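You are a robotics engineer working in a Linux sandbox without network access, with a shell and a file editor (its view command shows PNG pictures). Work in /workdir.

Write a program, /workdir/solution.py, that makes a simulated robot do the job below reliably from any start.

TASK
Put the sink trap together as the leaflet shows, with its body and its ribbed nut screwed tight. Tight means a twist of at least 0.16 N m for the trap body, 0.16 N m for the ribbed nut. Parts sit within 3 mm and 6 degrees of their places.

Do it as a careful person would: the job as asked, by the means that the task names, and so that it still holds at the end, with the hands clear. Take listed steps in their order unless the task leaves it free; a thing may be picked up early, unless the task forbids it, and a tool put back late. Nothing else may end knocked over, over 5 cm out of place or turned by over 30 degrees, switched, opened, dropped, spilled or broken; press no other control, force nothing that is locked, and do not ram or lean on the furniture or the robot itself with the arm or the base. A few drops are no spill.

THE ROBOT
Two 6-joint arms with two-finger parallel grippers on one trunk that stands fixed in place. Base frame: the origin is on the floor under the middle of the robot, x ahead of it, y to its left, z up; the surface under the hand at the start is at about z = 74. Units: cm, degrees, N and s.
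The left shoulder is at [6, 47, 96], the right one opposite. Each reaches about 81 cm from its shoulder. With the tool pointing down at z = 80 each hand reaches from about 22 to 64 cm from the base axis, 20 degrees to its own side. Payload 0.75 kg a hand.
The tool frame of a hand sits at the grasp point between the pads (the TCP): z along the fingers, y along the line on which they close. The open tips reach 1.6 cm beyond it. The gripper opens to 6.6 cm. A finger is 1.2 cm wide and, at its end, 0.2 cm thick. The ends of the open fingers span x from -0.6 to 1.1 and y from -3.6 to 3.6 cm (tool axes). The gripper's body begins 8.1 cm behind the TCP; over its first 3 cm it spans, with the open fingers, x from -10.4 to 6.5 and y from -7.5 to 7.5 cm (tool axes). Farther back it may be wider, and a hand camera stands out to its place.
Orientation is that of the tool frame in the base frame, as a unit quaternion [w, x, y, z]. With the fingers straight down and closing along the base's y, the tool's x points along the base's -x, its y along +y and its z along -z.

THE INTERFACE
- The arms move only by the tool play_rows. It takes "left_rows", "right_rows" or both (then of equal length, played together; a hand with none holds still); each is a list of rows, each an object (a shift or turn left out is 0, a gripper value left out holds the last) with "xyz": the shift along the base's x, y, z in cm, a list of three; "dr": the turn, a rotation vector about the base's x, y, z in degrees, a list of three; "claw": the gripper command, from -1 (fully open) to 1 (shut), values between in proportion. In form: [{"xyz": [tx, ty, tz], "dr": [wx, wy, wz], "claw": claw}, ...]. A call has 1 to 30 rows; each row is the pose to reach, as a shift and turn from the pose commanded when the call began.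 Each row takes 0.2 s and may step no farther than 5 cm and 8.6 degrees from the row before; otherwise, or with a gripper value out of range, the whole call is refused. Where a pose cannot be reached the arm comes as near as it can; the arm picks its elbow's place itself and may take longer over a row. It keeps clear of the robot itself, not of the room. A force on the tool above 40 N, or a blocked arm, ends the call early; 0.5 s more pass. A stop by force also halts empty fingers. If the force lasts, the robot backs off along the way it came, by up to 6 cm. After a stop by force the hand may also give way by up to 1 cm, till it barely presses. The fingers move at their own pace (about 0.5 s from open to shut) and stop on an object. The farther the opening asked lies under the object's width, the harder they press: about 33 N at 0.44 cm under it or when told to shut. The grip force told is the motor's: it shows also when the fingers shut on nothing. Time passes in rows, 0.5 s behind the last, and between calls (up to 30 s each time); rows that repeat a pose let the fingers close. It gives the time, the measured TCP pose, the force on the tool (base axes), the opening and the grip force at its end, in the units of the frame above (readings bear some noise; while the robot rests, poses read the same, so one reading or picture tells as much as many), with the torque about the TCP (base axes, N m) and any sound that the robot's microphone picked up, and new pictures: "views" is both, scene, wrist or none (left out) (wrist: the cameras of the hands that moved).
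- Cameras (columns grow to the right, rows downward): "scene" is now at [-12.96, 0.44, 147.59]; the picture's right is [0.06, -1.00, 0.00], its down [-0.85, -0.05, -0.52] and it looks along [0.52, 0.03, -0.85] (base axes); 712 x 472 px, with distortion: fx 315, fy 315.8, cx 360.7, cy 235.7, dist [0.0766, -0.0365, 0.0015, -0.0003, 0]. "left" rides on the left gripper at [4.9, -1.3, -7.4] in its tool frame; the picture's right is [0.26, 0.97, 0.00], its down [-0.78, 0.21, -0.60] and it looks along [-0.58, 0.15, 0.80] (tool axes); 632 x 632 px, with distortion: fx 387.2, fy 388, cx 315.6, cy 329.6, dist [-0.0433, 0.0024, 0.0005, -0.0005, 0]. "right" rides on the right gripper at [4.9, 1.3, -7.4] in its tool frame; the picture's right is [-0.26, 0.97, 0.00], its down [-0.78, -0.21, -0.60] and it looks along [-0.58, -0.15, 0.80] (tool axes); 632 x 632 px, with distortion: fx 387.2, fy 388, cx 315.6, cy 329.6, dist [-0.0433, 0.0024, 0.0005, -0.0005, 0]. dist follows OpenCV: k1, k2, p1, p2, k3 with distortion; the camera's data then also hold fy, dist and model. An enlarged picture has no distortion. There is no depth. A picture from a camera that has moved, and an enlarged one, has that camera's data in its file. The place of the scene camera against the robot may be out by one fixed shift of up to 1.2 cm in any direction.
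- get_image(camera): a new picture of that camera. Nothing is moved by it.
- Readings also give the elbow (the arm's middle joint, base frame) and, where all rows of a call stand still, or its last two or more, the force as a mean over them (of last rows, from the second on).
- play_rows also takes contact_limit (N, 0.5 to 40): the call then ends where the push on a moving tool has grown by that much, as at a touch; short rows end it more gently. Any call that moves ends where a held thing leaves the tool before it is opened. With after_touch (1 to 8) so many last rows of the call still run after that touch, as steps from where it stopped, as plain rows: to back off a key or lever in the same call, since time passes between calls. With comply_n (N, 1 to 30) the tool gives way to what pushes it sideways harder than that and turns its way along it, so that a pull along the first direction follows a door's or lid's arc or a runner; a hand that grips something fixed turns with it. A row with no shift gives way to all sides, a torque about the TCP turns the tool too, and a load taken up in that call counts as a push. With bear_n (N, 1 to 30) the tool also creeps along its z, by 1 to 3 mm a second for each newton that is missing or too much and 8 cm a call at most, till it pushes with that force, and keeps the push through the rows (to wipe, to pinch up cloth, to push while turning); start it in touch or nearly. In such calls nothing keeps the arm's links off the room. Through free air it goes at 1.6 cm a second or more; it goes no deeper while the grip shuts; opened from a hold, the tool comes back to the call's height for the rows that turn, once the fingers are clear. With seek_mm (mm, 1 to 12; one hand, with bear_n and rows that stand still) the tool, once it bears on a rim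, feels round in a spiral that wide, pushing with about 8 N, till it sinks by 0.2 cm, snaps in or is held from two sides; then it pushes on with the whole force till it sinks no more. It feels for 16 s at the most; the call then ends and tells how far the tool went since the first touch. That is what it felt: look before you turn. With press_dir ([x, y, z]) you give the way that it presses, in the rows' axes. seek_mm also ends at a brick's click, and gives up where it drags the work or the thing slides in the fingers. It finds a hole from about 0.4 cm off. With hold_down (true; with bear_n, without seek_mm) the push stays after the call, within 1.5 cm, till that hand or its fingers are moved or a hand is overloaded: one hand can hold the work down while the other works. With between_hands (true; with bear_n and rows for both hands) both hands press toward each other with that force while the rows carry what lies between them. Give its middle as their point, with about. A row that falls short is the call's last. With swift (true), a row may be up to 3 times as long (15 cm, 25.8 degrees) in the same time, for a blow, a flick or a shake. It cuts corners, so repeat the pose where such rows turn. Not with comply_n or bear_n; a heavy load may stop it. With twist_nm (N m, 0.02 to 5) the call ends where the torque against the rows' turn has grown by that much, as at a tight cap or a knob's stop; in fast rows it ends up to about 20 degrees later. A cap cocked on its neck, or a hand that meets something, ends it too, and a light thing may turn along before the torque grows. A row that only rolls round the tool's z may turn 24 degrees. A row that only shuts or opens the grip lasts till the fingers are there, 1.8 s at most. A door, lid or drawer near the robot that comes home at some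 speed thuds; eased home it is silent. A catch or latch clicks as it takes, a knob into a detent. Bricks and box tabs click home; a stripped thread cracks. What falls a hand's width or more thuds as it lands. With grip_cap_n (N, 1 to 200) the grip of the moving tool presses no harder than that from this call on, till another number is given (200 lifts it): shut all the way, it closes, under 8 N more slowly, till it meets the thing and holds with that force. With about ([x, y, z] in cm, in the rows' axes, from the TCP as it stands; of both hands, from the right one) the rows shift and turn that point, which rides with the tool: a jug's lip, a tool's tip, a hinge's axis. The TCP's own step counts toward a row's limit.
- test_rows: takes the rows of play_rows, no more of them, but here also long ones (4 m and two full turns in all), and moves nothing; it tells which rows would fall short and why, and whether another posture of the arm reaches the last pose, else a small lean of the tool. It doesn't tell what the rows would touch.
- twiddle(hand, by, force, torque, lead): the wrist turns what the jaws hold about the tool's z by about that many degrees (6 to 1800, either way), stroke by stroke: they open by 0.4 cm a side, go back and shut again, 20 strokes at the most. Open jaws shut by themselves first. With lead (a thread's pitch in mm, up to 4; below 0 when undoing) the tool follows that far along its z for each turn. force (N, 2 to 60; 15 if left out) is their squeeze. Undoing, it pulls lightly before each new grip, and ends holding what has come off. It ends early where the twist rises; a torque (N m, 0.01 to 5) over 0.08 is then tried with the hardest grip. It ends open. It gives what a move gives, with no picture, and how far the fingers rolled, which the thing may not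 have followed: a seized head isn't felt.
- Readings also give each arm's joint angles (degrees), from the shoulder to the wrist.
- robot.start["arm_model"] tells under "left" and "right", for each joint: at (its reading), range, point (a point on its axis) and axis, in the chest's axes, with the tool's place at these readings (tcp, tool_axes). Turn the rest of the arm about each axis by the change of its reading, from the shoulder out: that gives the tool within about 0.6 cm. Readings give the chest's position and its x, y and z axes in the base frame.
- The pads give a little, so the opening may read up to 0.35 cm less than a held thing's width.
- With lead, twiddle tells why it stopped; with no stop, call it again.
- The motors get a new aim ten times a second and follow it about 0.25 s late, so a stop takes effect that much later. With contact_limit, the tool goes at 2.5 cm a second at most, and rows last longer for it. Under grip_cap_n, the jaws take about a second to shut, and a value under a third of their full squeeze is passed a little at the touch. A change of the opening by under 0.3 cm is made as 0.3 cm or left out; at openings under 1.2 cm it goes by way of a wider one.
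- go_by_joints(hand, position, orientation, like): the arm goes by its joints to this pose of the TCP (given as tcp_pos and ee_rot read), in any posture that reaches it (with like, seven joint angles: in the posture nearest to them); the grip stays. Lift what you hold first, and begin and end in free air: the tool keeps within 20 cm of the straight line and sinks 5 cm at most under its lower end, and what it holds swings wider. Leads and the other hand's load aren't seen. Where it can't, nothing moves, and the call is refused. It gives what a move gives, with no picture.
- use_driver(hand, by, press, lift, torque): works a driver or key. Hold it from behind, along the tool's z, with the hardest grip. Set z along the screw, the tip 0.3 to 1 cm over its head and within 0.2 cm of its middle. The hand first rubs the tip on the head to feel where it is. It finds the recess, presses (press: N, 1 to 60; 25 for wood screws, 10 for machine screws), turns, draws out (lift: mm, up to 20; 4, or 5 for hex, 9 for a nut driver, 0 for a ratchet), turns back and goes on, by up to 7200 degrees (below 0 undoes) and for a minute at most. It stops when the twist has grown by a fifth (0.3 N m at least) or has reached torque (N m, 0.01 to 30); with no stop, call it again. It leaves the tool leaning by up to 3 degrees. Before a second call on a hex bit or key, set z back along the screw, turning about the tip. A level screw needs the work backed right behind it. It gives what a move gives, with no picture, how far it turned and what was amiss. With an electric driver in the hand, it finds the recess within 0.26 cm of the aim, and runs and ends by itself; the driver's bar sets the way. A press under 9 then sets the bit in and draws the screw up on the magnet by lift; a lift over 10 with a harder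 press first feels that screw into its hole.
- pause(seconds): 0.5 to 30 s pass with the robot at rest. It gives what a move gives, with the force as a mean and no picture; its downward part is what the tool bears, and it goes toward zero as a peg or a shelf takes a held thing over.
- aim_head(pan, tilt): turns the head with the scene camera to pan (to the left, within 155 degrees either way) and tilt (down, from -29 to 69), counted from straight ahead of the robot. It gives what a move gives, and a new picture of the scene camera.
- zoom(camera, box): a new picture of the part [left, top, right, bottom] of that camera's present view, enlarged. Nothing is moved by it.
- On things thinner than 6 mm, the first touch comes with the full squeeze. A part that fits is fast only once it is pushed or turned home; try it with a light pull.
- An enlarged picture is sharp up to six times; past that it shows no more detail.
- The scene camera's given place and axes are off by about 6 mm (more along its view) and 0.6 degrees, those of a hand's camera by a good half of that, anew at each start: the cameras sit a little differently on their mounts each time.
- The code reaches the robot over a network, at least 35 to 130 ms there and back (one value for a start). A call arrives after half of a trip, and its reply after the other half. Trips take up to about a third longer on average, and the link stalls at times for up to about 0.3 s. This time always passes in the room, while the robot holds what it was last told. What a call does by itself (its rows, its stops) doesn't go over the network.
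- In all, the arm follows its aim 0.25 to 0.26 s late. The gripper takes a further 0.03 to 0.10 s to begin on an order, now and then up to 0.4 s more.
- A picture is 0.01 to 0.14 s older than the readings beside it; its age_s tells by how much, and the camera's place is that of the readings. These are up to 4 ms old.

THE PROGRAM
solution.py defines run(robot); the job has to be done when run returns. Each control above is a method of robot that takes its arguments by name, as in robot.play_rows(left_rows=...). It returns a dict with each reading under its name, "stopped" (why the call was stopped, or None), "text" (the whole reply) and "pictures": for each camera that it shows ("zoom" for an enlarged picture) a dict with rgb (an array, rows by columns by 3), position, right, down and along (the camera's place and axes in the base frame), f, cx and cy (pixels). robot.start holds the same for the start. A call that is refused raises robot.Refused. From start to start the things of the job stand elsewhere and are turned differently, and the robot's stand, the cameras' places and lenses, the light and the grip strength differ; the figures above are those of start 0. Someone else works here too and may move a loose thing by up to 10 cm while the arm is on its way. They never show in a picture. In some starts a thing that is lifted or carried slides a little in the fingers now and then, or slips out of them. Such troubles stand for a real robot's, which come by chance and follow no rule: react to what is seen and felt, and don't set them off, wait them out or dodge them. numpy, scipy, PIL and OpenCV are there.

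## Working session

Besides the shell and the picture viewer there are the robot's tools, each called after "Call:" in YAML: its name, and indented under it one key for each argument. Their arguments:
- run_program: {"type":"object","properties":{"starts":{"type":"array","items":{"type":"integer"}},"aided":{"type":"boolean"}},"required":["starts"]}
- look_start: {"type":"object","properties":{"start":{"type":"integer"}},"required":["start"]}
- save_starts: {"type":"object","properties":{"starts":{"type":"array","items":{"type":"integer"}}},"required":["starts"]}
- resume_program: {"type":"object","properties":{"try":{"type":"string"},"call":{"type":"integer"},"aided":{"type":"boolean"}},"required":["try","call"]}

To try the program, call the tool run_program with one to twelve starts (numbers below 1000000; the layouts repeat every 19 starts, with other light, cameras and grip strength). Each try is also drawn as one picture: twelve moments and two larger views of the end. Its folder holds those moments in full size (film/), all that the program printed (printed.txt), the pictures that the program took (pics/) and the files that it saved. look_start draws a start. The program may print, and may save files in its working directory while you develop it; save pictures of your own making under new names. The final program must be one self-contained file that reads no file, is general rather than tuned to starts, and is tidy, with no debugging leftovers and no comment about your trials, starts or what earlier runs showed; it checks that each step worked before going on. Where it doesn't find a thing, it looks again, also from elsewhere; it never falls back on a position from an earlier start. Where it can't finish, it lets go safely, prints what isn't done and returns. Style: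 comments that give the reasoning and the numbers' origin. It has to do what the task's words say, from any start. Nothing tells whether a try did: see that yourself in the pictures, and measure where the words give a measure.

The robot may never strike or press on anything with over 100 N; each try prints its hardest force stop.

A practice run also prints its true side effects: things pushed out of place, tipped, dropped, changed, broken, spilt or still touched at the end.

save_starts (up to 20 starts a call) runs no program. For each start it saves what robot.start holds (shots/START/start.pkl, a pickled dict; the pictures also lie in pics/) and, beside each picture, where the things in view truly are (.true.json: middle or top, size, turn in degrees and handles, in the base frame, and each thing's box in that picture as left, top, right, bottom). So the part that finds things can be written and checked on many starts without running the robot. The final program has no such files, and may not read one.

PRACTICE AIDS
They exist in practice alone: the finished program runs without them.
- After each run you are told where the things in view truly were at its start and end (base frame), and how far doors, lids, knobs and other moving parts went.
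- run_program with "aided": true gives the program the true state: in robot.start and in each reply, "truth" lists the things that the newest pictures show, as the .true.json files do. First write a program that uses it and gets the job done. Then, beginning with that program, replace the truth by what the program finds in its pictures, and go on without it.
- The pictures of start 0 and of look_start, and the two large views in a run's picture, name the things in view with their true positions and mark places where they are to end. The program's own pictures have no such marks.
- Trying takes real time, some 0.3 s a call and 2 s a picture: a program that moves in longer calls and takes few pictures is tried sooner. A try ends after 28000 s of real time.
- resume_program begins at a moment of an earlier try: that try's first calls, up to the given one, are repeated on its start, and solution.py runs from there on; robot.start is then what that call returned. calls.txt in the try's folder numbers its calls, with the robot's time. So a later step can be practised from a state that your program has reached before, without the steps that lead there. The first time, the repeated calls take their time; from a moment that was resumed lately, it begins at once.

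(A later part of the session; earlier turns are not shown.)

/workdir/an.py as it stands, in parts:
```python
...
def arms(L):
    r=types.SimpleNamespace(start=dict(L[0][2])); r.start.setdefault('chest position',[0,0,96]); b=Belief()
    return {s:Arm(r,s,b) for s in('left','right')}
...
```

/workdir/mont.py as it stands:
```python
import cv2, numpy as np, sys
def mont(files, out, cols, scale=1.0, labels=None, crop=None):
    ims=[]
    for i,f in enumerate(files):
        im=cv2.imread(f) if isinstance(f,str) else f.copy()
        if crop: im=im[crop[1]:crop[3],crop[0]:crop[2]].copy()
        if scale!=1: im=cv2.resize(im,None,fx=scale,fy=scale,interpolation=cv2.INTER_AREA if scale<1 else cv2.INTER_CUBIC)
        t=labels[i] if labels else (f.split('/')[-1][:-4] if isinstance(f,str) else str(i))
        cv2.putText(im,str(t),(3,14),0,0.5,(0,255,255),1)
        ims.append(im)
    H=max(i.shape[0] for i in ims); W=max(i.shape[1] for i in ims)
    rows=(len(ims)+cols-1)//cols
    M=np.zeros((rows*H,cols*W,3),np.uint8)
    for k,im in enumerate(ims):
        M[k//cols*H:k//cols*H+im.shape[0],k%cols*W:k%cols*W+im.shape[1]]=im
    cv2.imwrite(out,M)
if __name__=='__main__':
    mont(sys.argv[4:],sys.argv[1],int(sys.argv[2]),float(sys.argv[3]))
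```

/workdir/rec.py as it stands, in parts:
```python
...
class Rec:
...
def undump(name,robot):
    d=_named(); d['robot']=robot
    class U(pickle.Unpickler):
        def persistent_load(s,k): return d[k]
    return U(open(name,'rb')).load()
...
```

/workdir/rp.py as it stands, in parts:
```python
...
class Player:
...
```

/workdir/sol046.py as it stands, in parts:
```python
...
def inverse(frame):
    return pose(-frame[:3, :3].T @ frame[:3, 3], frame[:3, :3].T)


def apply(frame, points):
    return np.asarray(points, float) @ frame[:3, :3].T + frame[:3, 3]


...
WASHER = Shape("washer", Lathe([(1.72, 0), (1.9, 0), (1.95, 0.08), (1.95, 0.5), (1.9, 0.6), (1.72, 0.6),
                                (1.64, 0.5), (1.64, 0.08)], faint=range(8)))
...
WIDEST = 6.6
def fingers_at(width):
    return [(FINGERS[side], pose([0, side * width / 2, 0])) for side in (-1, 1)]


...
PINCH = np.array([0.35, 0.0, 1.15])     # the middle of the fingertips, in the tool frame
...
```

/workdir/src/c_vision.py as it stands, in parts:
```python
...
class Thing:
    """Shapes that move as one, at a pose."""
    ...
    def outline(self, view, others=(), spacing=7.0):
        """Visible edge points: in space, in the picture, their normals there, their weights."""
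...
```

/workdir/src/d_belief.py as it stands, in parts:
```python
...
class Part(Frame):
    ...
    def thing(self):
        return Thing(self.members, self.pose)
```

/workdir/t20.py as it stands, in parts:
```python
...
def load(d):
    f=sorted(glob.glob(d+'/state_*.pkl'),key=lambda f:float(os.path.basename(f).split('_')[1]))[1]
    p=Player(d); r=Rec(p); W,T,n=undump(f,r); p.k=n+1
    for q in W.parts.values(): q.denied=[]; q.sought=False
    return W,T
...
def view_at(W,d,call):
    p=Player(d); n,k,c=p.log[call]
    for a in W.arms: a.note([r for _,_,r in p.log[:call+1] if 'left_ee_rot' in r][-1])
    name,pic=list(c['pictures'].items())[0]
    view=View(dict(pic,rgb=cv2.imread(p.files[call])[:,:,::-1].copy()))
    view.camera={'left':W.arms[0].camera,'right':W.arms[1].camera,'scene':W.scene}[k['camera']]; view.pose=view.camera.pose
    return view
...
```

View /workdir/v/m.png

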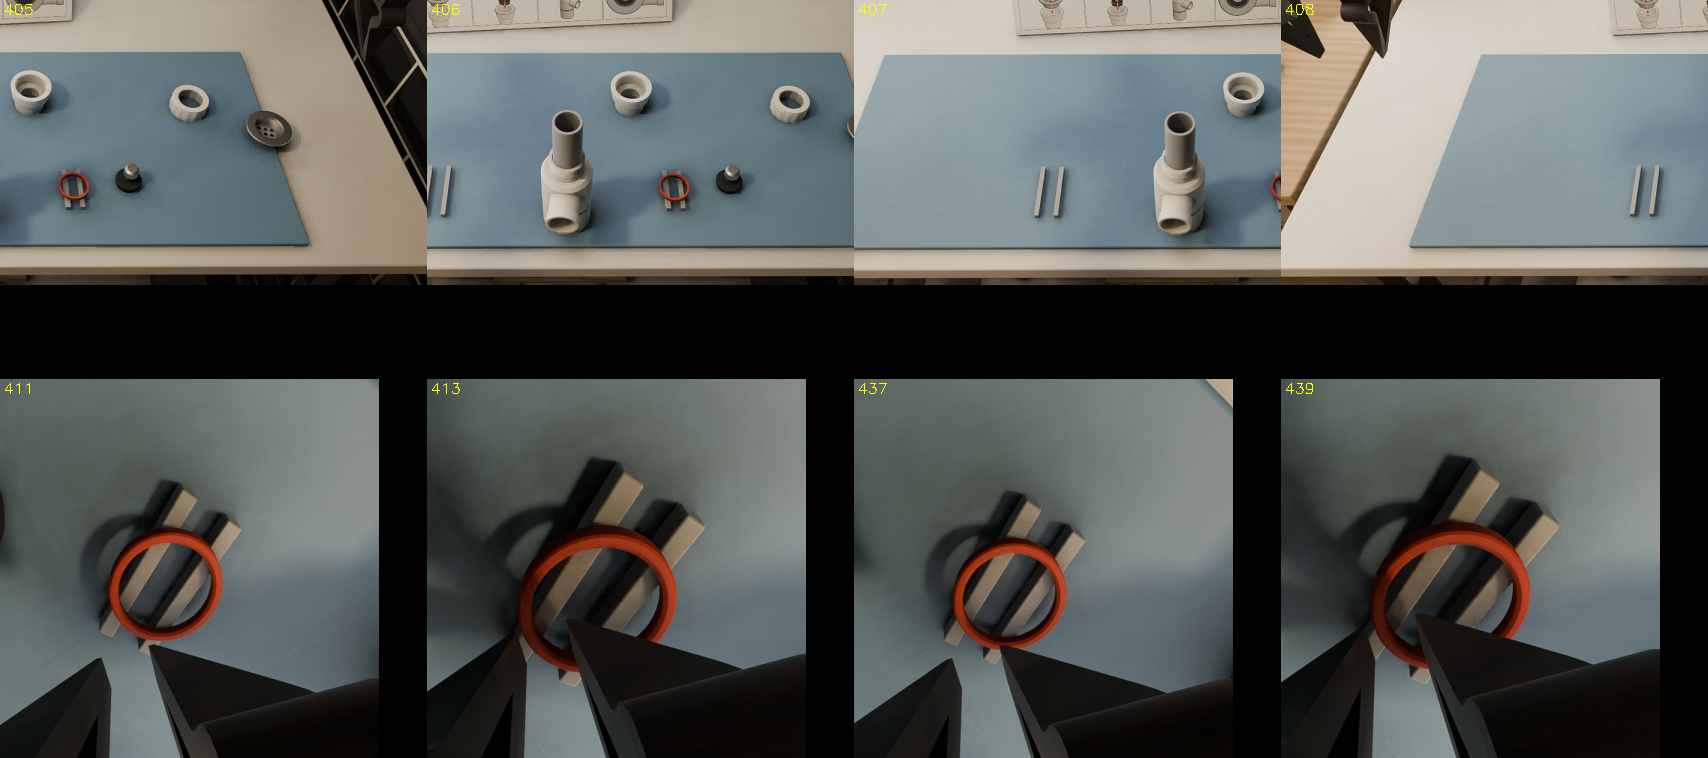

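```bash
cd /workdir && grep -n "glide" runs/049_start50/out.txt | tail -8 | cut -c1-200; python3 -c "
from mont import mont
mont(['runs/049_start50/film/09_840s.png','runs/049_start50/film/10_991s.png'],'v/m.png',2,1.0)"; tail -30 runs/049_start50/printed.txt | cut -c1-400; grep -h -A3 "pick washer" runs/04[89]*/out.txt | grep -v "   m " | head -5; for f in runs/04[89]*/out.txt; do grep -A6 "pick washer" $f | grep "glide\|pick\|held" | head -3 | cut -c1-170; done
```

```text
366:    glide 415 False -1,-8,-118(|2) 6,8,-79(-4|4) 6,5,-67(16|9)
410:    glide 442 False 5,1,-116(|3) 2,-0,-80(-4|4) 3,-1,-67(15|8) 2,-0,-65(39|15)
454:    glide 469 False 0,1,-127(|4) 2,1,-73(-3|3) 1,-0,-65(19|11)
498:    glide 494 False 2,2,-122(|2) 14,-1,-69(-10|6) 14,0,-68(17|11)
542:    glide 521 False 7,1,-118(|3) 5,3,-73(-6|3) 3,3,-70(20|10)
586:    glide 548 False -9,1,-126(|2) 9,1,-73(-6|5) 8,1,-72(22|11)
630:    glide 573 False -4,3,-128(|3) 5,0,-74(-3|4) 5,-0,-71(24|12)
676:    glide 599 False -4,-2,-120(|3) -1,-2,-77(-3|4) -1,-1,-74(25|11)
To screw the body tight: the fingers didn't get the body.
To fit the washer: the hand met something at the washer.
To fit the washer: the hand met something at the washer.
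To fit the washer: the hand met something at the washer.
To fit the washer: the hand met something at the washer.
To fit the washer: the hand met something at the washer.
To fit the washer: the hand met something at the washer.
To fit the washer: the hand met something at the washer.
To fit the washer: the hand met something at the washer.
left: ['fit the washer'] twists [0.34, 0.0] calls 604 t 1113.5 real 1546
  pick washer right cost 0.7 slant 10 q [ 51.  29. 107. -12.  37.  47.] -> [48. 36. 55. -1. 79.  5.] [42.   -4.14 94.42] wash[34.5, -13.5] t0 z75.6
    glide 443 True -4,-3,-130(|4) -6,8,-78(-2|4) 0,1,-43(-5|4) 2,-1,-17(-6|4) 4,-3,7(-13|4)
--
  pick washer right cost 0.4 slant 10 q [ 43.  26. 114.  -3.  31.   2.] -> [62. 33. 60. -1. 76.  6.] [30.89  1.95 94.41] wash[34.5, -18.5] t0 z75.6
    glide 380 True -2,14,-130(|4) -4,-5,-86(12|4) -5,-6,-53(13|4) -2,-4,-22(7|4) -0,-5,0(7|4)
  pick washer right cost 0.7 slant 10 q [ 51.  29. 107. -12.  37.  47.] -> [48. 36. 55. -1. 79.  5.] [42.   -4.14 94.42] wash[34.5, -13.5] t0 z75.6
    glide 443 True -4,-3,-130(|4) -6,8,-78(-2|4) 0,1,-43(-5|4) 2,-1,-17(-6|4) 4,-3,7(-13|4)
  held 446 0.27 lean 1.7 wash[34.4, -13.6] t2 z77.5
  pick washer right cost 0.4 slant 10 q [ 43.  26. 114.  -3.  31.   2.] -> [62. 33. 60. -1. 76.  6.] [30.89  1.95 94.41] wash[34.5, -18.5] t0 z75.6
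    glide 380 True -2,14,-130(|4) -4,-5,-86(12|4) -5,-6,-53(13|4) -2,-4,-22(7|4) -0,-5,0(7|4)
  held 383 0.29 lean 1.1 wash[34.6, -18.6] t1 z78.1
  pick washer right cost 0.7 slant 10 q [ 52.  27. 113.   2.  31. -16.] -> [64. 18. 85. -2. 67.  9.] [25.91 -3.63 94.42] wash[29.5, -13.5] t0 z75.6
    glide 415 True -22,-0,-112(|3) -12,-2,-79(-0|4) -9,1,-46(-1|4) -4,-10,-19(-4|3) -2,2,-1(-3|4)
  held 418 0.18 lean 3.5 wash[29.7, -13.7] t3 z77.3
  pick washer right cost 0.4 slant 10 q [ 33.  26. 114.  -2.  30.   0.] -> [55. 27. 72. -0. 72.  2.] [34.73 -3.81 94.39] wash[39.5, -23.5] t0 z75.6
    glide 396 True -14,-5,-129(|3) -4,-6,-76(4|4) -3,-4,-39(-3|3) -1,-6,-12(-5|4) 1,6,3(-8|4)
  held 399 0.18 lean 15.4 wash[38.9, -24.0] t16 z78.3
  pick washer right cost 0.4 slant 10 q [ 43.  26. 116.  -1.  29.  -2.] -> [62. 36. 55. -0. 79.  2.] [30.84  3.09 94.4 ] wash[34.5, -18.5] t0 z75.6
    glide 382 True -10,3,-125(|3) -1,4,-67(-6|4) -2,3,-43(-4|4) -10,-3,-19(-3|4) 3,-5,-0(-3|4)
  held 385 0.17 lean 4.6 wash[34.2, -18.8] t5 z77.3
  pick washer right cost 1.1 slant 20 q [  40.   38.   92.    6.   68. -162.] -> [58. 41. 49.  2. 70. -5.] [39.66  3.98 94.41] wash[34.5, -18.5] t0 z75.6
    glide 375 True -4,-4,-112(|2) -16,-3,-82(-8|3) -15,0,-52(-5|3) -18,1,-20(-12|3) -17,4,-2(11|3)
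  held 378 0.18 lean 3.2 wash[35.1, -18.3] t4 z77.5
  pick washer right cost 0.3 slant 10 q [ 48.  31. 104.  -1.  37.  -7.] -> [60. 34. 58. -0. 77.  1.] [32.23  1.57 94.57] wash[34.5, -13.5] t0 z75.6
    glide 378 True -9,-1,-132(|4) -3,-2,-74(-3|4) -2,-1,-49(2|4) -0,-2,-21(-2|4) 2,-3,5(-7|4)
  held 381 0.29 lean 5.5 wash[34.5, -13.5] t6 z77.4
  pick washer right cost 1.0 slant 10 q [  50.   28.  111.   12.   44. -105.] -> [67. 18. 85. -1. 67.  4.] [26.33 -4.33 94.44] wash[29.5, -13.5] t0 z75.6
    glide 389 True -15,-7,-128(|4) -8,6,-74(-4|3) -9,2,-45(-3|4) -6,2,-23(-1|4) -4,2,0(-1|4)
  held 392 0.27 lean 0.1 wash[29.5, -13.5] t0 z77.5
  pick washer right cost 0.6 slant 10 q [  36.   28.  112.    2.   50. -162.] -> [62. 19. 84.  0. 67. -3.] [29.91 -5.49 94.4 ] wash[34.5, -23.5] t0 z75.6
    glide 381 True -16,-9,-119(|4) -7,4,-75(3|4) -7,7,-43(2|4) -6,8,-24(8|4) -3,-11,8(-1|4)
  held 384 0.3 lean 2.4 wash[34.4, -23.5] t3 z77.5
  pick washer right cost 1.4 slant 20 q [39. 36. 97. -3. 27.  3.] -> [57. 48. 35. -5. 78. 15.] [40.94  5.8  94.44] wash[44.5, -13.5] t0 z75.6
    glide 380 True -13,1,-122(|3) -15,0,-80(-14|3) -9,-3,-37(-25|3) -13,-3,-14(13|4) -19,-1,-6(19|3)
  held 383 0.19 lean 0.6 wash[44.4, -13.6] t1 z77.4
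  pick washer right cost 0.3 slant 10 q [ 48.  26. 115.  -2.  31.   1.] -> [62. 22. 79.  1. 69. -3.] [30.72 -4.03 94.38] wash[34.5, -18.5] t0 z75.6
    glide 388 True -5,13,-130(|3) -1,-1,-83(9|4) 5,-6,-41(-1|4) 7,-3,-11(-5|4) 9,-8,5(-10|4)
  held 391 0.3 lean 6.4 wash[34.4, -18.5] t6 z77.7
  pick washer right cost 1.1 slant 20 q [  44.   40.   88.    7.   70. -161.] -> [55. 40. 50. -1. 70.  2.] [40.01  3.38 94.41] wash[34.5, -18.5] t0 z75.6
    glide 416 True 14,11,-123(|2) 5,-7,-84(-8|3) 2,1,-48(-10|3) -1,1,-30(-3|4) -2,2,0(13|3)
  held 419 0.19 lean 3.5 wash[34.9, -18.3] t3 z77.7
  pick washer right cost 0.8 slant 10 q [ 48.  22. 122.   4.  27. -23.] -> [60.  8. 99.  1. 63. -8.] [25.08 -9.75 94.46] wash[29.5, -18.5] t0 z75.6
    glide 431 True -13,5,-125(|4) -12,5,-74(-2|4) -9,3,-43(-4|4) -8,3,-22(1|4) -5,1,4(-3|4)
  !! 433 play_rows stopped in row 3 (right hand): the held thing left the tool; the commanded pose is now the measured one
  pick washer right cost 0.4 slant 10 q [ 49.  31. 105.  -3.  35.   5.] -> [61. 32. 63. -1. 75.  6.] [31.39  0.91 94.4 ] wash[34.5, -13.5] t0 z75.6
    glide 415 False -1,-8,-118(|2) 6,8,-79(-4|4) 6,5,-67(16|9)
  pick washer right cost 0.4 slant 10 q [ 49.  31. 105.  -3.  35.   5.] -> [61. 31. 64. -1. 75.  5.] [31.14  0.77 94.35] wash[34.5, -13.5] t0 z75.6
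  pick washer right cost 0.4 slant 10 q [ 48.  25. 116.  -0.  29.  -5.] -> [64. 28. 69. -0. 73.  2.] [30.61 -0.78 94.48] wash[34.5, -18.5] t0 z75.6
    glide 405 True -2,-5,-135(|4) -1,-5,-79(5|4) -1,-4,-44(1|4) 1,-6,-16(-2|4) 5,5,9(-11|4)
  held 408 0.29 lean 3.5 wash[34.5, -18.6] t3 z77.4
  pick washer right cost 0.5 slant 10 q [ 53.  26. 114.  -0.  30.  -7.] -> [67. 35. 57. -1. 78.  5.] [25.91  4.83 94.42] wash[29.5, -13.5] t0 z75.6
    glide 380 True -24,3,-125(|5) -19,3,-74(-1|4) -11,3,-46(0|4) -11,2,-19(-2|4) -5,4,-1(-0|4)
  held 383 0.25 lean 2.5 wash[29.5, -13.6] t2 z77.4
  pick washer right cost 0.5 slant 10 q [ 53.  26. 115.  -1.  29.  -1.] -> [52. 33. 61. -0. 76.  1.] [38.56 -3.06 94.39] wash[29.5, -13.5] t0 z75.6
    glide 383 True -12,1,-127(|4) -10,-1,-82(12|4) 0,-2,-40(2|4) -0,-2,-16(3|4) 1,-2,2(1|4)
  held 386 0.29 lean 5.5 wash[29.5, -13.6] t6 z77.3
  pick washer right cost 0.4 slant 10 q [ 38.  22. 123.  -3.  26.   3.] -> [58. 21. 80.  0. 69. -2.] [30.65 -4.39 94.36] wash[34.5, -23.5] t0 z75.6
    glide 397 True -20,3,-131(|3) -11,4,-75(11|4) -9,4,-43(10|4) -9,4,-15(6|4) -7,7,2(4|4)
  held 400 0.3 lean 3.9 wash[34.5, -23.5] t4 z77.6
  pick washer right cost 1.6 slant 30 q [ 42.  43.  87. -11.  79. 165.] -> [55. 40. 53.  3. 57. -5.] [43.29  5.24 94.44] wash[34.5, -23.5] t0 z75.6
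    glide 393 True -6,4,-125(|3) -9,6,-82(15|3) -2,-4,-43(10|3) -3,-6,-23(14|3) -2,-6,-5(18|3)
  held 396 0.23 lean 1.0 wash[34.6, -23.1] t1 z77.9
  pick washer right cost 0.5 slant 10 q [ 48.  30. 106.  -2.  34.  -4.] -> [64. 44. 41. -1. 85.  5.] [30.56  6.12 94.35] wash[34.5, -13.5] t0 z75.6
    glide 381 True -2,-2,-115(|2) 13,-1,-60(-10|3) 11,1,-29(-16|4) 3,2,-12(-8|4) 9,0,0(-8|4)
  held 384 0.27 lean 1.7 wash[34.4, -13.7] t2 z77.3
  pick washer right cost 0.4 slant 10 q [ 47.  22. 123.   1.  26.  -8.] -> [64. 17. 86. -1. 67.  3.] [25.35 -4.04 94.45] wash[29.5, -18.5] t0 z75.6
    glide 380 True -12,10,-124(|4) -1,-4,-76(0|3) 11,-4,-40(-6|4) 11,-5,-21(0|4) 19,-5,8(-8|4)
  held 383 0.29 lean 1.4 wash[29.4, -18.6] t2 z77.5
```

View /workdir/v/m.png

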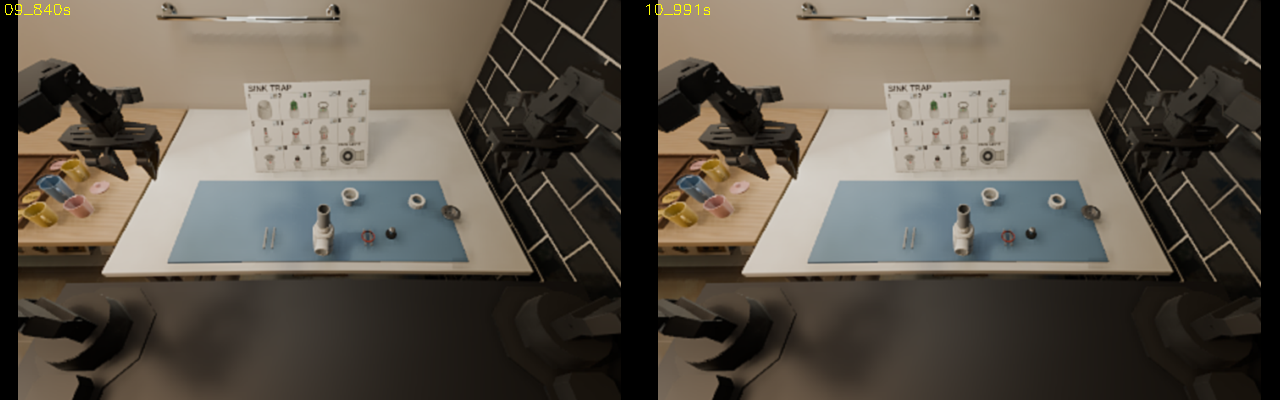

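```bash
cd /workdir && grep -n "finger\|board" runs/049_start50/out.txt | cut -c1-200 | head -20; sed -n '/inspect 249/,/TROUBLE 259/p' runs/049_start50/out.txt | cut -c1-220; sed -n '/^== screw the body tight  t 353/,/inspect 249/p' runs/049_start50/out.txt | grep -v "scene" | cut -c1-220; cat > t24.py <<'E'
from t20 import *
d='runs/049_start50'
f=[f for f in glob.glob(d+'/state_727*')][0]
p=Player(d); r=Rec(p); W,T,n=undump(f,r)
ims=[]
for call in (411,413):
    view=view_at(W,d,call); arm=W.arms[1]; print(arm.width,arm.camera.local[:3,3],arm.offset.value)
    t=Thing(fingers_at(arm.width),arm.pose); w=W.parts[WASHER].thing()
    im=cv2.cvtColor(view.rgb,cv2.COLOR_RGB2BGR); im=np.clip(im*2.0,0,255).astype(np.uint8)
    for th,c in ((t,(0,255,0)),(w,(255,255,0))):
        for u,v in th.outline(view,(),4)[1]: cv2.circle(im,(int(u*8),int(v*8)),6,c,-1,16,3)
    ims.append(im)
cv2.imwrite('v/m.png',np.hstack(ims))
E
OMP_NUM_THREADS=1 python3 t24.py
```

```text
3:     m 13 left finger + 0.96/23 [0. 0. 0.] rot 0.0 lean 179.6 [ 29.9   38.11 107.1 ]
9:     m 15 left finger + 0.96/23 [-0.    0.02  0.  ] rot 0.1 lean 164.7 [39.68 22.59 95.01]
17:     m 17 left finger + 0.90/23 [-0.  0. -0.] rot 0.0 lean 150.5 [40.63  6.75 92.9 ]
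20:     m 19 left finger + 0.97/23 [-0.   -0.01  0.  ] rot 0.0 lean 174.7 [42.73 27.82 92.09]
21:     m 22 right finger + 0.85/22 [0. 0. 0.] rot 0.0 lean 179.5 [ 29.9  -38.01 107.15]
26:     m 24 right finger + 0.88/22 [-0.02  0.01  0.01] rot 0.4 lean 164.5 [ 38.88 -18.55  96.35]
33:     m 26 right finger + 0.87/22 [-0.04  0.01  0.01] rot 0.2 lean 150.2 [41.27 -4.24 92.52]
38:     m 28 right finger + 0.87/22 [-0.03  0.02  0.  ] rot 0.1 lean 174.8 [ 43.02 -24.39  92.12]
49:  board [43.5  3. ] boar[43.0, 1.5] t0 z74.0? [-0.52  0.32 -0.01  6.34  0.98 -7.23] [ 1.08  0.31 -2.27 -2.53  1.9  -2.44]
230:  TROUBLE 259 the fingers didn't get the body
  inspect 249 body True True [ 0.02 -0.01  5.28] lean 0.5 body[32.7, -0.4] t0 z80.1 bowl[31.2, -0.5] t0 z74.8
    glide 258 True -7,-4,-185(|2) 1,1,-112(-15|4) -0,-1,-70(-12|4) -1,2,-45(-9|3) 1,3,-18(-11|4) -1,1,-11(-0|4) -4,2,-2(2|4)
  TROUBLE 259 the fingers didn't get the body
== screw the body tight  t 353.4 n 216 (call 216)
     m 231 right bowl - 0.37/12 [0. 0. 0.] rot 0.0 lean 0.2 [31.47 -0.34 74.84]
     m 231 left bowl + 0.64/22 [-0.06 -0.02  0.01] rot 0.3 lean 0.1 [31.39 -0.35 74.85]
     m 231 right body - 0.32/79 [0. 0. 0.] rot 0.0 lean 0.1 [31.4  -0.35 80.35]
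     m 231 left body + 0.61/44 [-0.01  0.03  0.01] rot 1.0 lean 0.1 [31.39 -0.32 80.36]
  inspect 231 body True True [-0.    0.01  5.51] lean 0.1 body[32.1, -2.3] t0 z80.3 bowl[31.3, -1.1] t0 z74.8
    glide 237 True 7,2,-180(|1) -0,3,-127(-1|4) 0,1,-70(-7|3) 3,1,-21(-28|3) 3,1,-17(-12|3) -1,0,-8(-5|3)
  stroke 246 1 0.00 -150:0.07/9 -150:0.01/23 -91:0.16/27 -31:0.07/28 29:0.03/26 89:0.10/20 149:0.08/19 149:-0.02/4 149:0.00/5
     m 249 right bowl + 0.71/6 [-0.   -0.35  0.  ] rot 0.2 lean 0.2 [31.39 -0.68 74.85]
     m 249 left bowl + 0.51/32 [-0.04  0.51  0.  ] rot 0.1 lean 0.2 [31.36 -0.17 74.85]
     m 249 right body + 0.62/79 [ 0.03 -0.18 -0.22] rot 2.0 lean 1.6 [31.36 -0.26 79.93]
     m 249 left body + 0.62/51 [-0.02  0.1   0.2 ] rot 0.4 lean 1.3 [31.35 -0.18 80.13]
  inspect 249 body True True [ 0.02 -0.01  5.28] lean 0.5 body[32.7, -0.4] t0 z80.1 bowl[31.2, -0.5] t0 z74.8
1.32 [ 4.88  1.55 -7.17] [ 1.84 -0.23 -0.91 -3.77  0.77 -0.4 ]
1.32 [ 4.88  1.55 -7.17] [ 1.84 -0.23 -0.91 -3.77  0.77 -0.4 ]
```

View /workdir/v/m.png

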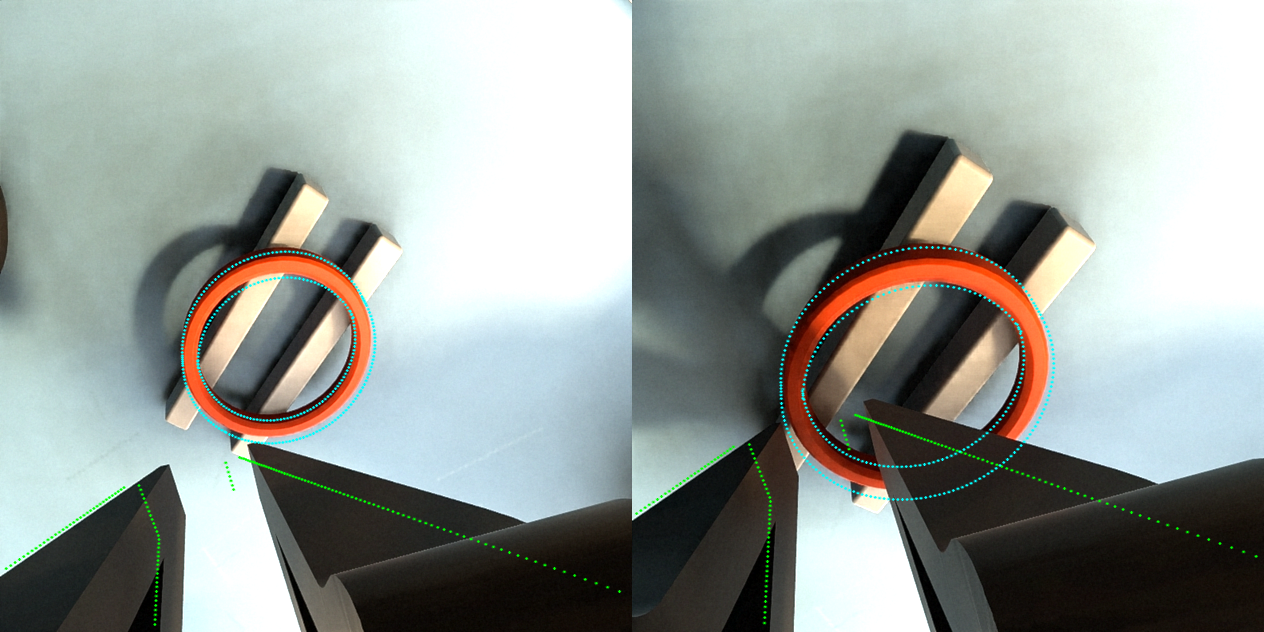

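```bash
cd /workdir && cat > t24.py <<'E'
from t20 import *
d='runs/'+sys.argv[1]
for f in sorted(glob.glob(d+'/state_*.pkl'),key=lambda f:float(os.path.basename(f).split('_')[1]))[:int(sys.argv[2])]:
    p=Player(d); r=Rec(p); W,T,n=undump(f,r)
    out=[]
    for a in W.arms:
        c=a.camera; back=inverse(c.local)
        if n<5: a.__class__.__dict__
        tip=apply(back,PINCH)
        out.append('%s tip %s sd %s off %s'%(c.local[:3,3],tip,np.sqrt(np.diag(W.belief.cov)[c.slot]),a.offset.value.round(1)))
    print(n,*out,sep=' | ')
E
OMP_NUM_THREADS=1 python3 t24.py 049_start50 9; sed -n 1,50p runs/049_start50/out.txt | cut -c1-150; grep " m [0-9]* right" runs/049_start50/out.txt | sed -n 18,60p | cut -c1-150
```

```text
2 | [ 4.75 -1.25 -7.38] tip [ 0.08 -1.42  9.58] sd [0.3 0.3 0.4 0.3 0.3 0.3] off [0. 0. 0. 0. 0. 0.] | [ 4.82  1.25 -7.41] tip [-0.06 -1.37  9.64] sd [0.3 0.3 0.4 0.3 0.3 0.3] off [0. 0. 0. 0. 0. 0.]
35 | [ 4.82 -1.18 -7.79] tip [ 0.07 -1.71  9.92] sd [0.02 0.02 0.03 0.12 0.12 0.15] off [-0.5  0.3 -0.   6.3  1.  -7.2] | [ 4.83  1.58 -6.99] tip [-0.19 -1.03  9.37] sd [0.02 0.03 0.03 0.14 0.17 0.15] off [ 1.1  0.3 -2.3 -2.5  1.9 -2.4]
66 | [ 4.82 -1.18 -7.79] tip [ 0.07 -1.71  9.92] sd [0.02 0.02 0.02 0.12 0.12 0.15] off [-0.4  0.7 -0.1  6.3  1.  -7.1] | [ 4.83  1.58 -6.99] tip [-0.19 -1.03  9.37] sd [0.02 0.03 0.03 0.14 0.16 0.15] off [ 1.1  0.3 -2.2 -2.5  1.9 -2.4]
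73 | [ 4.82 -1.18 -7.79] tip [ 0.07 -1.71  9.92] sd [0.02 0.02 0.02 0.12 0.12 0.15] off [-0.4  0.6  0.1  6.3  1.  -7.2] | [ 4.83  1.58 -6.99] tip [-0.19 -1.03  9.37] sd [0.02 0.03 0.03 0.14 0.16 0.15] off [ 1.1  0.3 -2.2 -2.5  1.9 -2.4]
117 | [ 4.81 -1.22 -7.78] tip [ 0.07 -1.71  9.91] sd [0.02 0.02 0.02 0.11 0.11 0.15] off [-0.5  1.1 -0.5  5.7  1.1 -7. ] | [ 4.84  1.57 -7.  ] tip [-0.2  -1.03  9.38] sd [0.02 0.02 0.03 0.13 0.13 0.15] off [ 1.  -0.5 -1.4 -2.8  1.5 -2. ]
175 | [ 4.81 -1.23 -7.78] tip [ 0.06 -1.71  9.91] sd [0.02 0.02 0.02 0.1  0.11 0.15] off [-0.7  1.  -0.5  5.9  1.3 -6.9] | [ 4.83  1.54 -7.06] tip [-0.2  -1.03  9.42] sd [0.02 0.02 0.03 0.11 0.11 0.15] off [ 0.7 -0.3 -0.4 -3.5  0.4 -1. ]
216 | [ 4.8  -1.22 -7.77] tip [ 0.06 -1.7   9.9 ] sd [0.02 0.02 0.02 0.09 0.09 0.15] off [-1.1  0.5 -0.5  6.   1.1 -7.2] | [ 4.83  1.55 -7.06] tip [-0.19 -1.03  9.42] sd [0.02 0.02 0.03 0.1  0.1  0.15] off [ 0.9 -0.4 -0.3 -3.2  0.4 -0.7]
266 | [ 4.78 -1.22 -7.77] tip [ 0.06 -1.7   9.89] sd [0.02 0.02 0.02 0.09 0.09 0.15] off [-1.3  0.8 -0.8  6.   0.8 -7.3] | [ 4.86  1.55 -7.08] tip [-0.19 -1.04  9.46] sd [0.02 0.02 0.03 0.09 0.1  0.15] off [ 1.4 -0.5 -0.8 -3.2 -0.1 -0.6]
357 | [ 4.81 -1.22 -7.78] tip [ 0.06 -1.7   9.91] sd [0.02 0.02 0.02 0.07 0.08 0.15] off [-1.   1.1 -0.3  6.   1.5 -6.9] | [ 4.88  1.55 -7.16] tip [-0.19 -1.04  9.53] sd [0.02 0.02 0.02 0.08 0.09 0.15] off [ 1.7 -0.  -1.  -3.8  0.5 -0.5]
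== stand the bowl  t 2.3 n 2 (call 2)
  search 11 bowl[46.59  1.44] l0 bask[57.61 33.32] l2 seal[33.49 16.35] l0 body[40.53 22.07] l89 pipe[54.01 11.78] l0 wash[ 34.05 -13.81] l3 nut[ 47.7
     m 13 left finger + 0.96/23 [0. 0. 0.] rot 0.0 lean 179.6 [ 29.9   38.11 107.1 ]
     m 15 left body + 0.57/73 [ 0.76  0.31 -0.  ] rot 1.0 lean 89.4 [41.29 22.43 77.9 ]
     m 15 left pipe + 0.54/37 [0.17 0.38 0.  ] rot 1.0 lean 0.0 [54.85 12.39 74.8 ]
     m 15 left basket + 0.62/48 [-0.09  0.17  0.06] rot 1.2 lean 2.3 [58.49 34.07 74.29]
     m 15 left bowl + 0.67/7 [ 0.01  0.02 -0.  ] rot 0.0 lean 0.0 [47.41  2.39 74.8 ]
     m 15 left socket ? 0.00/0 [0. 0. 0.] rot 0.0 lean 0.0 [49.15 -8.06 74.8 ]
     m 15 left finger + 0.96/23 [-0.    0.02  0.  ] rot 0.1 lean 164.7 [39.68 22.59 95.01]
     m 17 left bowl + 0.68/54 [ 0.08 -0.35  0.  ] rot 0.6 lean 0.0 [47.49  2.06 74.8 ]
     m 17 left pipe + 0.62/23 [ 0.07 -0.01 -0.  ] rot 0.4 lean 0.0 [54.99 12.34 74.8 ]
     m 17 left socket + 0.57/56 [-0.03  0.04 -0.  ] rot 0.0 lean 0.0 [49.27 -8.34 74.8 ]
     m 17 left washer + 0.78/27 [-0.02 -0.02  0.04] rot 1.5 lean 1.6 [ 34.86 -13.1   75.56]
     m 17 left stopper + 0.65/33 [-0.03 -0.05 -0.  ] rot 0.0 lean 0.0 [ 36.  -20.4  74.8]
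     m 17 left nut ? 0.00/0 [0. 0. 0.] rot 0.0 lean 0.0 [ 48.41 -30.82  74.8 ]
     m 17 left grid ? 0.00/0 [0. 0. 0.] rot 0.0 lean 0.5 [ 43.36 -40.38  75.09]
     m 17 left finger + 0.90/23 [-0.  0. -0.] rot 0.0 lean 150.5 [40.63  6.75 92.9 ]
     m 19 left body + 0.63/64 [-0.12  0.09 -0.01] rot 0.3 lean 89.7 [41.45 22.81 77.81]
     m 19 left basket + 0.61/49 [-0.18  0.27  0.02] rot 0.2 lean 2.4 [58.07 34.1  74.27]
     m 19 left finger + 0.97/23 [-0.   -0.01  0.  ] rot 0.0 lean 174.7 [42.73 27.82 92.09]
     m 22 right finger + 0.85/22 [0. 0. 0.] rot 0.0 lean 179.5 [ 29.9  -38.01 107.15]
     m 24 right nut + 0.78/47 [ 0.01 -0.07 -0.  ] rot 2.9 lean 0.0 [ 48.35 -30.57  74.8 ]
     m 24 right socket + 0.73/67 [-0.02 -0.01 -0.  ] rot 0.2 lean 0.0 [49.08 -8.12 74.8 ]
     m 24 right bowl + 0.49/7 [ 0.    0.01 -0.  ] rot 0.1 lean 0.0 [47.24  2.31 74.81]
     m 24 right pipe ? 0.00/0 [0. 0. 0.] rot 0.0 lean 0.0 [54.67 12.62 74.79]
     m 24 right finger + 0.88/22 [-0.02  0.01  0.01] rot 0.4 lean 164.5 [ 38.88 -18.55  96.35]
     m 26 right socket + 0.77/64 [ 0.32  0.56 -0.  ] rot 1.7 lean 0.0 [49.39 -7.54 74.8 ]
     m 26 right bowl + 0.84/52 [0.12 0.04 0.  ] rot 0.2 lean 0.0 [47.58  2.88 74.81]
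     m 26 right seal + 0.62/31 [ 0.22  0.08 -0.37] rot 0.3 lean 0.4 [34.69 17.77 75.7 ]
     m 26 right pipe + 0.79/37 [0.   0.01 0.  ] rot 0.8 lean 0.0 [54.88 13.27 74.8 ]
     m 26 right body + 0.69/22 [-0.    0.01 -0.  ] rot 0.0 lean 89.6 [41.5  23.49 77.77]
     m 26 right basket - 0.72/48 [0. 0. 0.] rot 0.0 lean 2.3 [58.11 34.7  74.28]
     m 26 right finger + 0.87/22 [-0.04  0.01  0.01] rot 0.2 lean 150.2 [41.27 -4.24 92.52]
     m 28 right nut - 0.78/48 [0. 0. 0.] rot 0.0 lean 0.0 [ 48.91 -29.81  74.8 ]
     m 28 right grid + 0.64/40 [-0.13 -0.17 -0.12] rot 6.0 lean 1.8 [ 43.95 -39.61  74.87]
     m 28 right grid + 0.64/40 [-0.13 -0.17 -0.12] rot 6.0 lean 1.8 [ 43.95 -39.61  74.87]
     m 28 right nut - 0.78/48 [0. 0. 0.] rot 0.0 lean 0.0 [ 48.72 -29.92  74.8 ]
     m 28 right finger + 0.87/22 [-0.03  0.02  0.  ] rot 0.1 lean 174.8 [ 43.02 -24.39  92.12]
     m 34 scene bowl + 0.79/58 [-0.   -0.01  0.  ] rot 0.0 lean 0.0 [47.52  2.91 74.81]
     m 34 scene basket + 0.71/51 [ 0.03  0.02 -0.01] rot 0.3 lean 2.3 [58.11 34.73 74.26]
     m 34 scene seal + 0.83/40 [ 0.   -0.01  0.  ] rot 0.1 lean 0.2 [34.65 17.8  75.7 ]
     m 34 scene body + 0.65/76 [-0.01 -0.03  0.  ] rot 0.1 lean 89.6 [41.45 23.48 77.77]
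     m 34 scene pipe + 0.67/37 [ 0.02 -0.01  0.  ] rot 0.3 lean 0.0 [54.85 13.28 74.8 ]
     m 34 scene washer + 0.67/29 [ 0. -0.  0.] rot 0.1 lean 1.5 [ 35.11 -12.36  75.59]
     m 34 scene nut + 0.79/49 [-0.01 -0.    0.  ] rot 0.1 lean 0.0 [ 48.88 -29.8   74.8 ]
     m 34 scene socket + 0.73/67 [-0.    0.01  0.  ] rot 0.1 lean 0.0 [49.44 -7.45 74.8 ]
     m 34 scene grid + 0.73/51 [ 0.04 -0.05 -0.05] rot 0.1 lean 0.8 [ 44.08 -39.48  74.91]
     m 34 scene stopper + 0.79/34 [-0. -0.  0.] rot 0.0 lean 0.0 [ 36.38 -19.59  74.8 ]
  board [43.5  3. ] boar[43.0, 1.5] t0 z74.0? [-0.52  0.32 -0.01  6.34  0.98 -7.23] [ 1.08  0.31 -2.27 -2.53  1.9  -2.44]
  errors bow[0.5 1.4] bas[0.6 1.9] sea[0.1 1.3] pip[0.4 1.6] was[0.6 1.1] nut[0.9 1.2] soc[0.6 1.3] gri[0.9 1.1] sto[0.7 1.1]
     m 28 right finger + 0.87/22 [-0.03  0.02  0.  ] rot 0.1 lean 174.8 [ 43.02 -24.39  92.12]
     m 95 right basket + 0.75/32 [-0.22 -0.13 -0.16] rot 0.3 lean 0.8 [31.2   0.04 82.05]
     m 95 right bowl + 0.79/42 [-0.01  0.01 -0.  ] rot 0.2 lean 0.1 [31.62 -0.31 74.81]
     m 102 right basket + 0.76/30 [ 0.01  0.01 -0.01] rot 0.2 lean 0.5 [31.65 -0.24 80.59]
     m 102 right bowl + 0.80/39 [ 0.01 -0.   -0.  ] rot 0.2 lean 0.1 [31.61 -0.29 74.81]
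     m 116 right bowl + 0.80/45 [0.02 0.   0.  ] rot 0.1 lean 0.1 [31.58 -0.29 74.81]
     m 116 right basket + 0.64/15 [ 0.06 -0.05 -0.07] rot 0.8 lean 1.5 [31.7  -0.36 75.23]
     m 140 right seal + 0.85/14 [-0.19 -0.07  0.11] rot 1.3 lean 1.1 [31.28 -0.16 83.8 ]
     m 140 right bowl + 0.71/40 [ 0.01  0.05 -0.  ] rot 0.4 lean 0.3 [31.48 -0.2  74.82]
     m 143 right seal + 0.90/22 [-0.01  0.    0.03] rot 0.3 lean 9.1 [31.53 -0.26 83.  ]
     m 143 right bowl + 0.70/40 [ 0.04 -0.01 -0.  ] rot 0.3 lean 0.2 [31.5  -0.17 74.81]
     m 153 right seal + 0.90/12 [0.   0.01 0.03] rot 0.1 lean 9.6 [31.43 -0.14 80.31]
     m 153 right bowl + 0.66/33 [ 0.01  0.   -0.  ] rot 0.1 lean 0.1 [31.47 -0.21 74.81]
     m 157 right bowl + 0.60/38 [-0.02  0.   -0.  ] rot 0.1 lean 0.1 [31.5  -0.15 74.81]
     m 157 right seal - 0.35/13 [0. 0. 0.] rot 0.0 lean 5.5 [31.63 -0.2  79.08]
     m 157 right seal + 0.94/13 [-0.01 -0.   -0.03] rot 1.4 lean 11.5 [31.49 -0.17 79.65]
     m 157 right seal + 0.94/13 [-0.01  0.    0.01] rot 0.7 lean 11.5 [31.49 -0.17 79.65]
     m 157 right seal + 0.94/13 [-0.01 -0.   -0.02] rot 1.2 lean 11.5 [31.49 -0.17 79.65]
     m 157 right seal + 0.94/13 [-0.   -0.   -0.02] rot 1.0 lean 11.4 [31.49 -0.17 79.65]
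     m 157 right seal + 0.94/13 [-0.   -0.   -0.01] rot 0.9 lean 11.5 [31.49 -0.17 79.65]
     m 157 right seal + 0.94/13 [-0.01 -0.   -0.02] rot 1.0 lean 11.5 [31.49 -0.17 79.65]
     m 161 right bowl + 0.67/35 [ 0.02  0.01 -0.  ] rot 0.1 lean 0.2 [31.47 -0.2  74.81]
     m 174 right bowl + 0.74/38 [0.   0.01 0.02] rot 0.1 lean 0.2 [31.43 -0.1  74.83]
     m 174 right seal + 0.82/8 [ 0.   -0.01 -0.  ] rot 2.6 lean 1.6 [31.43 -0.17 79.07]
     m 203 right body + 0.73/77 [-0.23 -0.08 -0.03] rot 0.7 lean 0.4 [31.38 -0.28 83.62]
     m 203 right bowl + 0.67/41 [-0.04 -0.02 -0.01] rot 0.5 lean 0.3 [31.3  -0.24 74.83]
     m 209 right body + 0.71/63 [0.01 0.02 0.01] rot 0.5 lean 0.3 [31.31 -0.15 80.74]
     m 209 right bowl + 0.71/35 [-0.02  0.03  0.  ] rot 0.3 lean 0.7 [31.26 -0.22 74.83]
     m 215 right bowl + 0.66/24 [ 0.15 -0.03 -0.  ] rot 0.2 lean 0.4 [31.4  -0.24 74.83]
     m 215 right body + 0.70/66 [-0.01 -0.   -0.03] rot 0.2 lean 0.7 [31.37 -0.21 80.41]
     m 231 right bowl - 0.37/12 [0. 0. 0.] rot 0.0 lean 0.2 [31.47 -0.34 74.84]
     m 231 right body - 0.32/79 [0. 0. 0.] rot 0.0 lean 0.1 [31.4  -0.35 80.35]
     m 249 right bowl + 0.71/6 [-0.   -0.35  0.  ] rot 0.2 lean 0.2 [31.39 -0.68 74.85]
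     m 249 right body + 0.62/79 [ 0.03 -0.18 -0.22] rot 2.0 lean 1.6 [31.36 -0.26 79.93]
     m 279 right washer + 0.55/23 [-0.02  0.01  0.02] rot 0.3 lean 1.3 [ 34.73 -12.83  75.64]
     m 279 right bowl + 0.48/23 [ 0.01  0.03 -0.01] rot 0.1 lean 0.9 [31.51  0.15 74.83]
     m 279 right pipe + 0.95/6 [-0.03 -0.03  0.  ] rot 1.6 lean 0.2 [54.48 12.63 74.78]
     m 281 right bowl + 0.58/24 [ 0.04 -0.02 -0.01] rot 0.3 lean 1.1 [31.48  0.13 74.79]
     m 281 right body + 0.72/51 [-0.01  0.13 -0.21] rot 5.6 lean 0.3 [31.35  0.03 79.99]
     m 290 right bowl + 0.42/23 [ 0.02  0.05 -0.  ] rot 0.4 lean 0.6 [31.43  0.14 74.8 ]
     m 290 right body + 0.73/53 [-0.    0.06 -0.12] rot 0.8 lean 0.6 [31.44  0.25 79.96]
     m 308 right bowl + 0.40/23 [ 0.01  0.04 -0.  ] rot 0.1 lean 0.8 [31.46  0.44 74.76]
     m 308 right body + 0.77/58 [-0.01  0.02 -0.02] rot 0.5 lean 0.3 [31.49  0.42 79.75]
```

```bash
cd /workdir && cat > t25.py <<'E'
from t20 import *
d='runs/049_start50'
W,T=load(d)
ims=[]
for call,arm in ((13,W.arms[0]),(22,W.arms[1]),(26,W.arms[1])):
    view=view_at(W,d,call); print(arm.width,arm.camera.local[:3,3],arm.offset.value)
    t=Thing(fingers_at(WIDEST),arm.pose)
    im=cv2.cvtColor(view.rgb,cv2.COLOR_RGB2BGR); im=(255*(im/255.)**.5).astype(np.uint8)
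    im=cv2.resize(im,None,fx=2,fy=2,interpolation=cv2.INTER_CUBIC)
    for u,v in t.outline(view,(),4)[1]: cv2.circle(im,(int((2*u+.5)*8),int((2*v+.5)*8)),8,(0,255,0),-1,16,3)
    ims.append(im[500:1264])
cv2.imwrite('v/m.png',np.vstack(ims[:2]))
E
OMP_NUM_THREADS=1 python3 t25.py; grep -h "finger" runs/04[6-9]*/out.txt | grep " m " | awk '{print $3,$6}' | cut -d/ -f1 | sort | uniq -c
```

```text
6.6 [ 4.82 -1.18 -7.79] [-0.52  0.32 -0.01  6.34  0.98 -7.23]
6.6 [ 4.83  1.58 -6.99] [ 1.08  0.31 -2.27 -2.53  1.9  -2.44]
6.6 [ 4.83  1.58 -6.99] [ 1.08  0.31 -2.27 -2.53  1.9  -2.44]
      2 left 0.85
      3 left 0.89
      2 left 0.90
      4 left 0.91
      7 left 0.92
      8 left 0.93
      7 left 0.94
     10 left 0.95
     20 left 0.96
     35 left 0.97
     36 left 0.98
     34 left 0.99
      1 right 0.77
      2 right 0.81
      1 right 0.82
      4 right 0.84
      5 right 0.85
      3 right 0.86
      6 right 0.87
     10 right 0.88
      9 right 0.89
      3 right 0.90
     11 right 0.91
      6 right 0.92
     10 right 0.93
     13 right 0.94
     16 right 0.95
     25 right 0.96
     17 right 0.97
     16 right 0.98
     10 right 0.99
```

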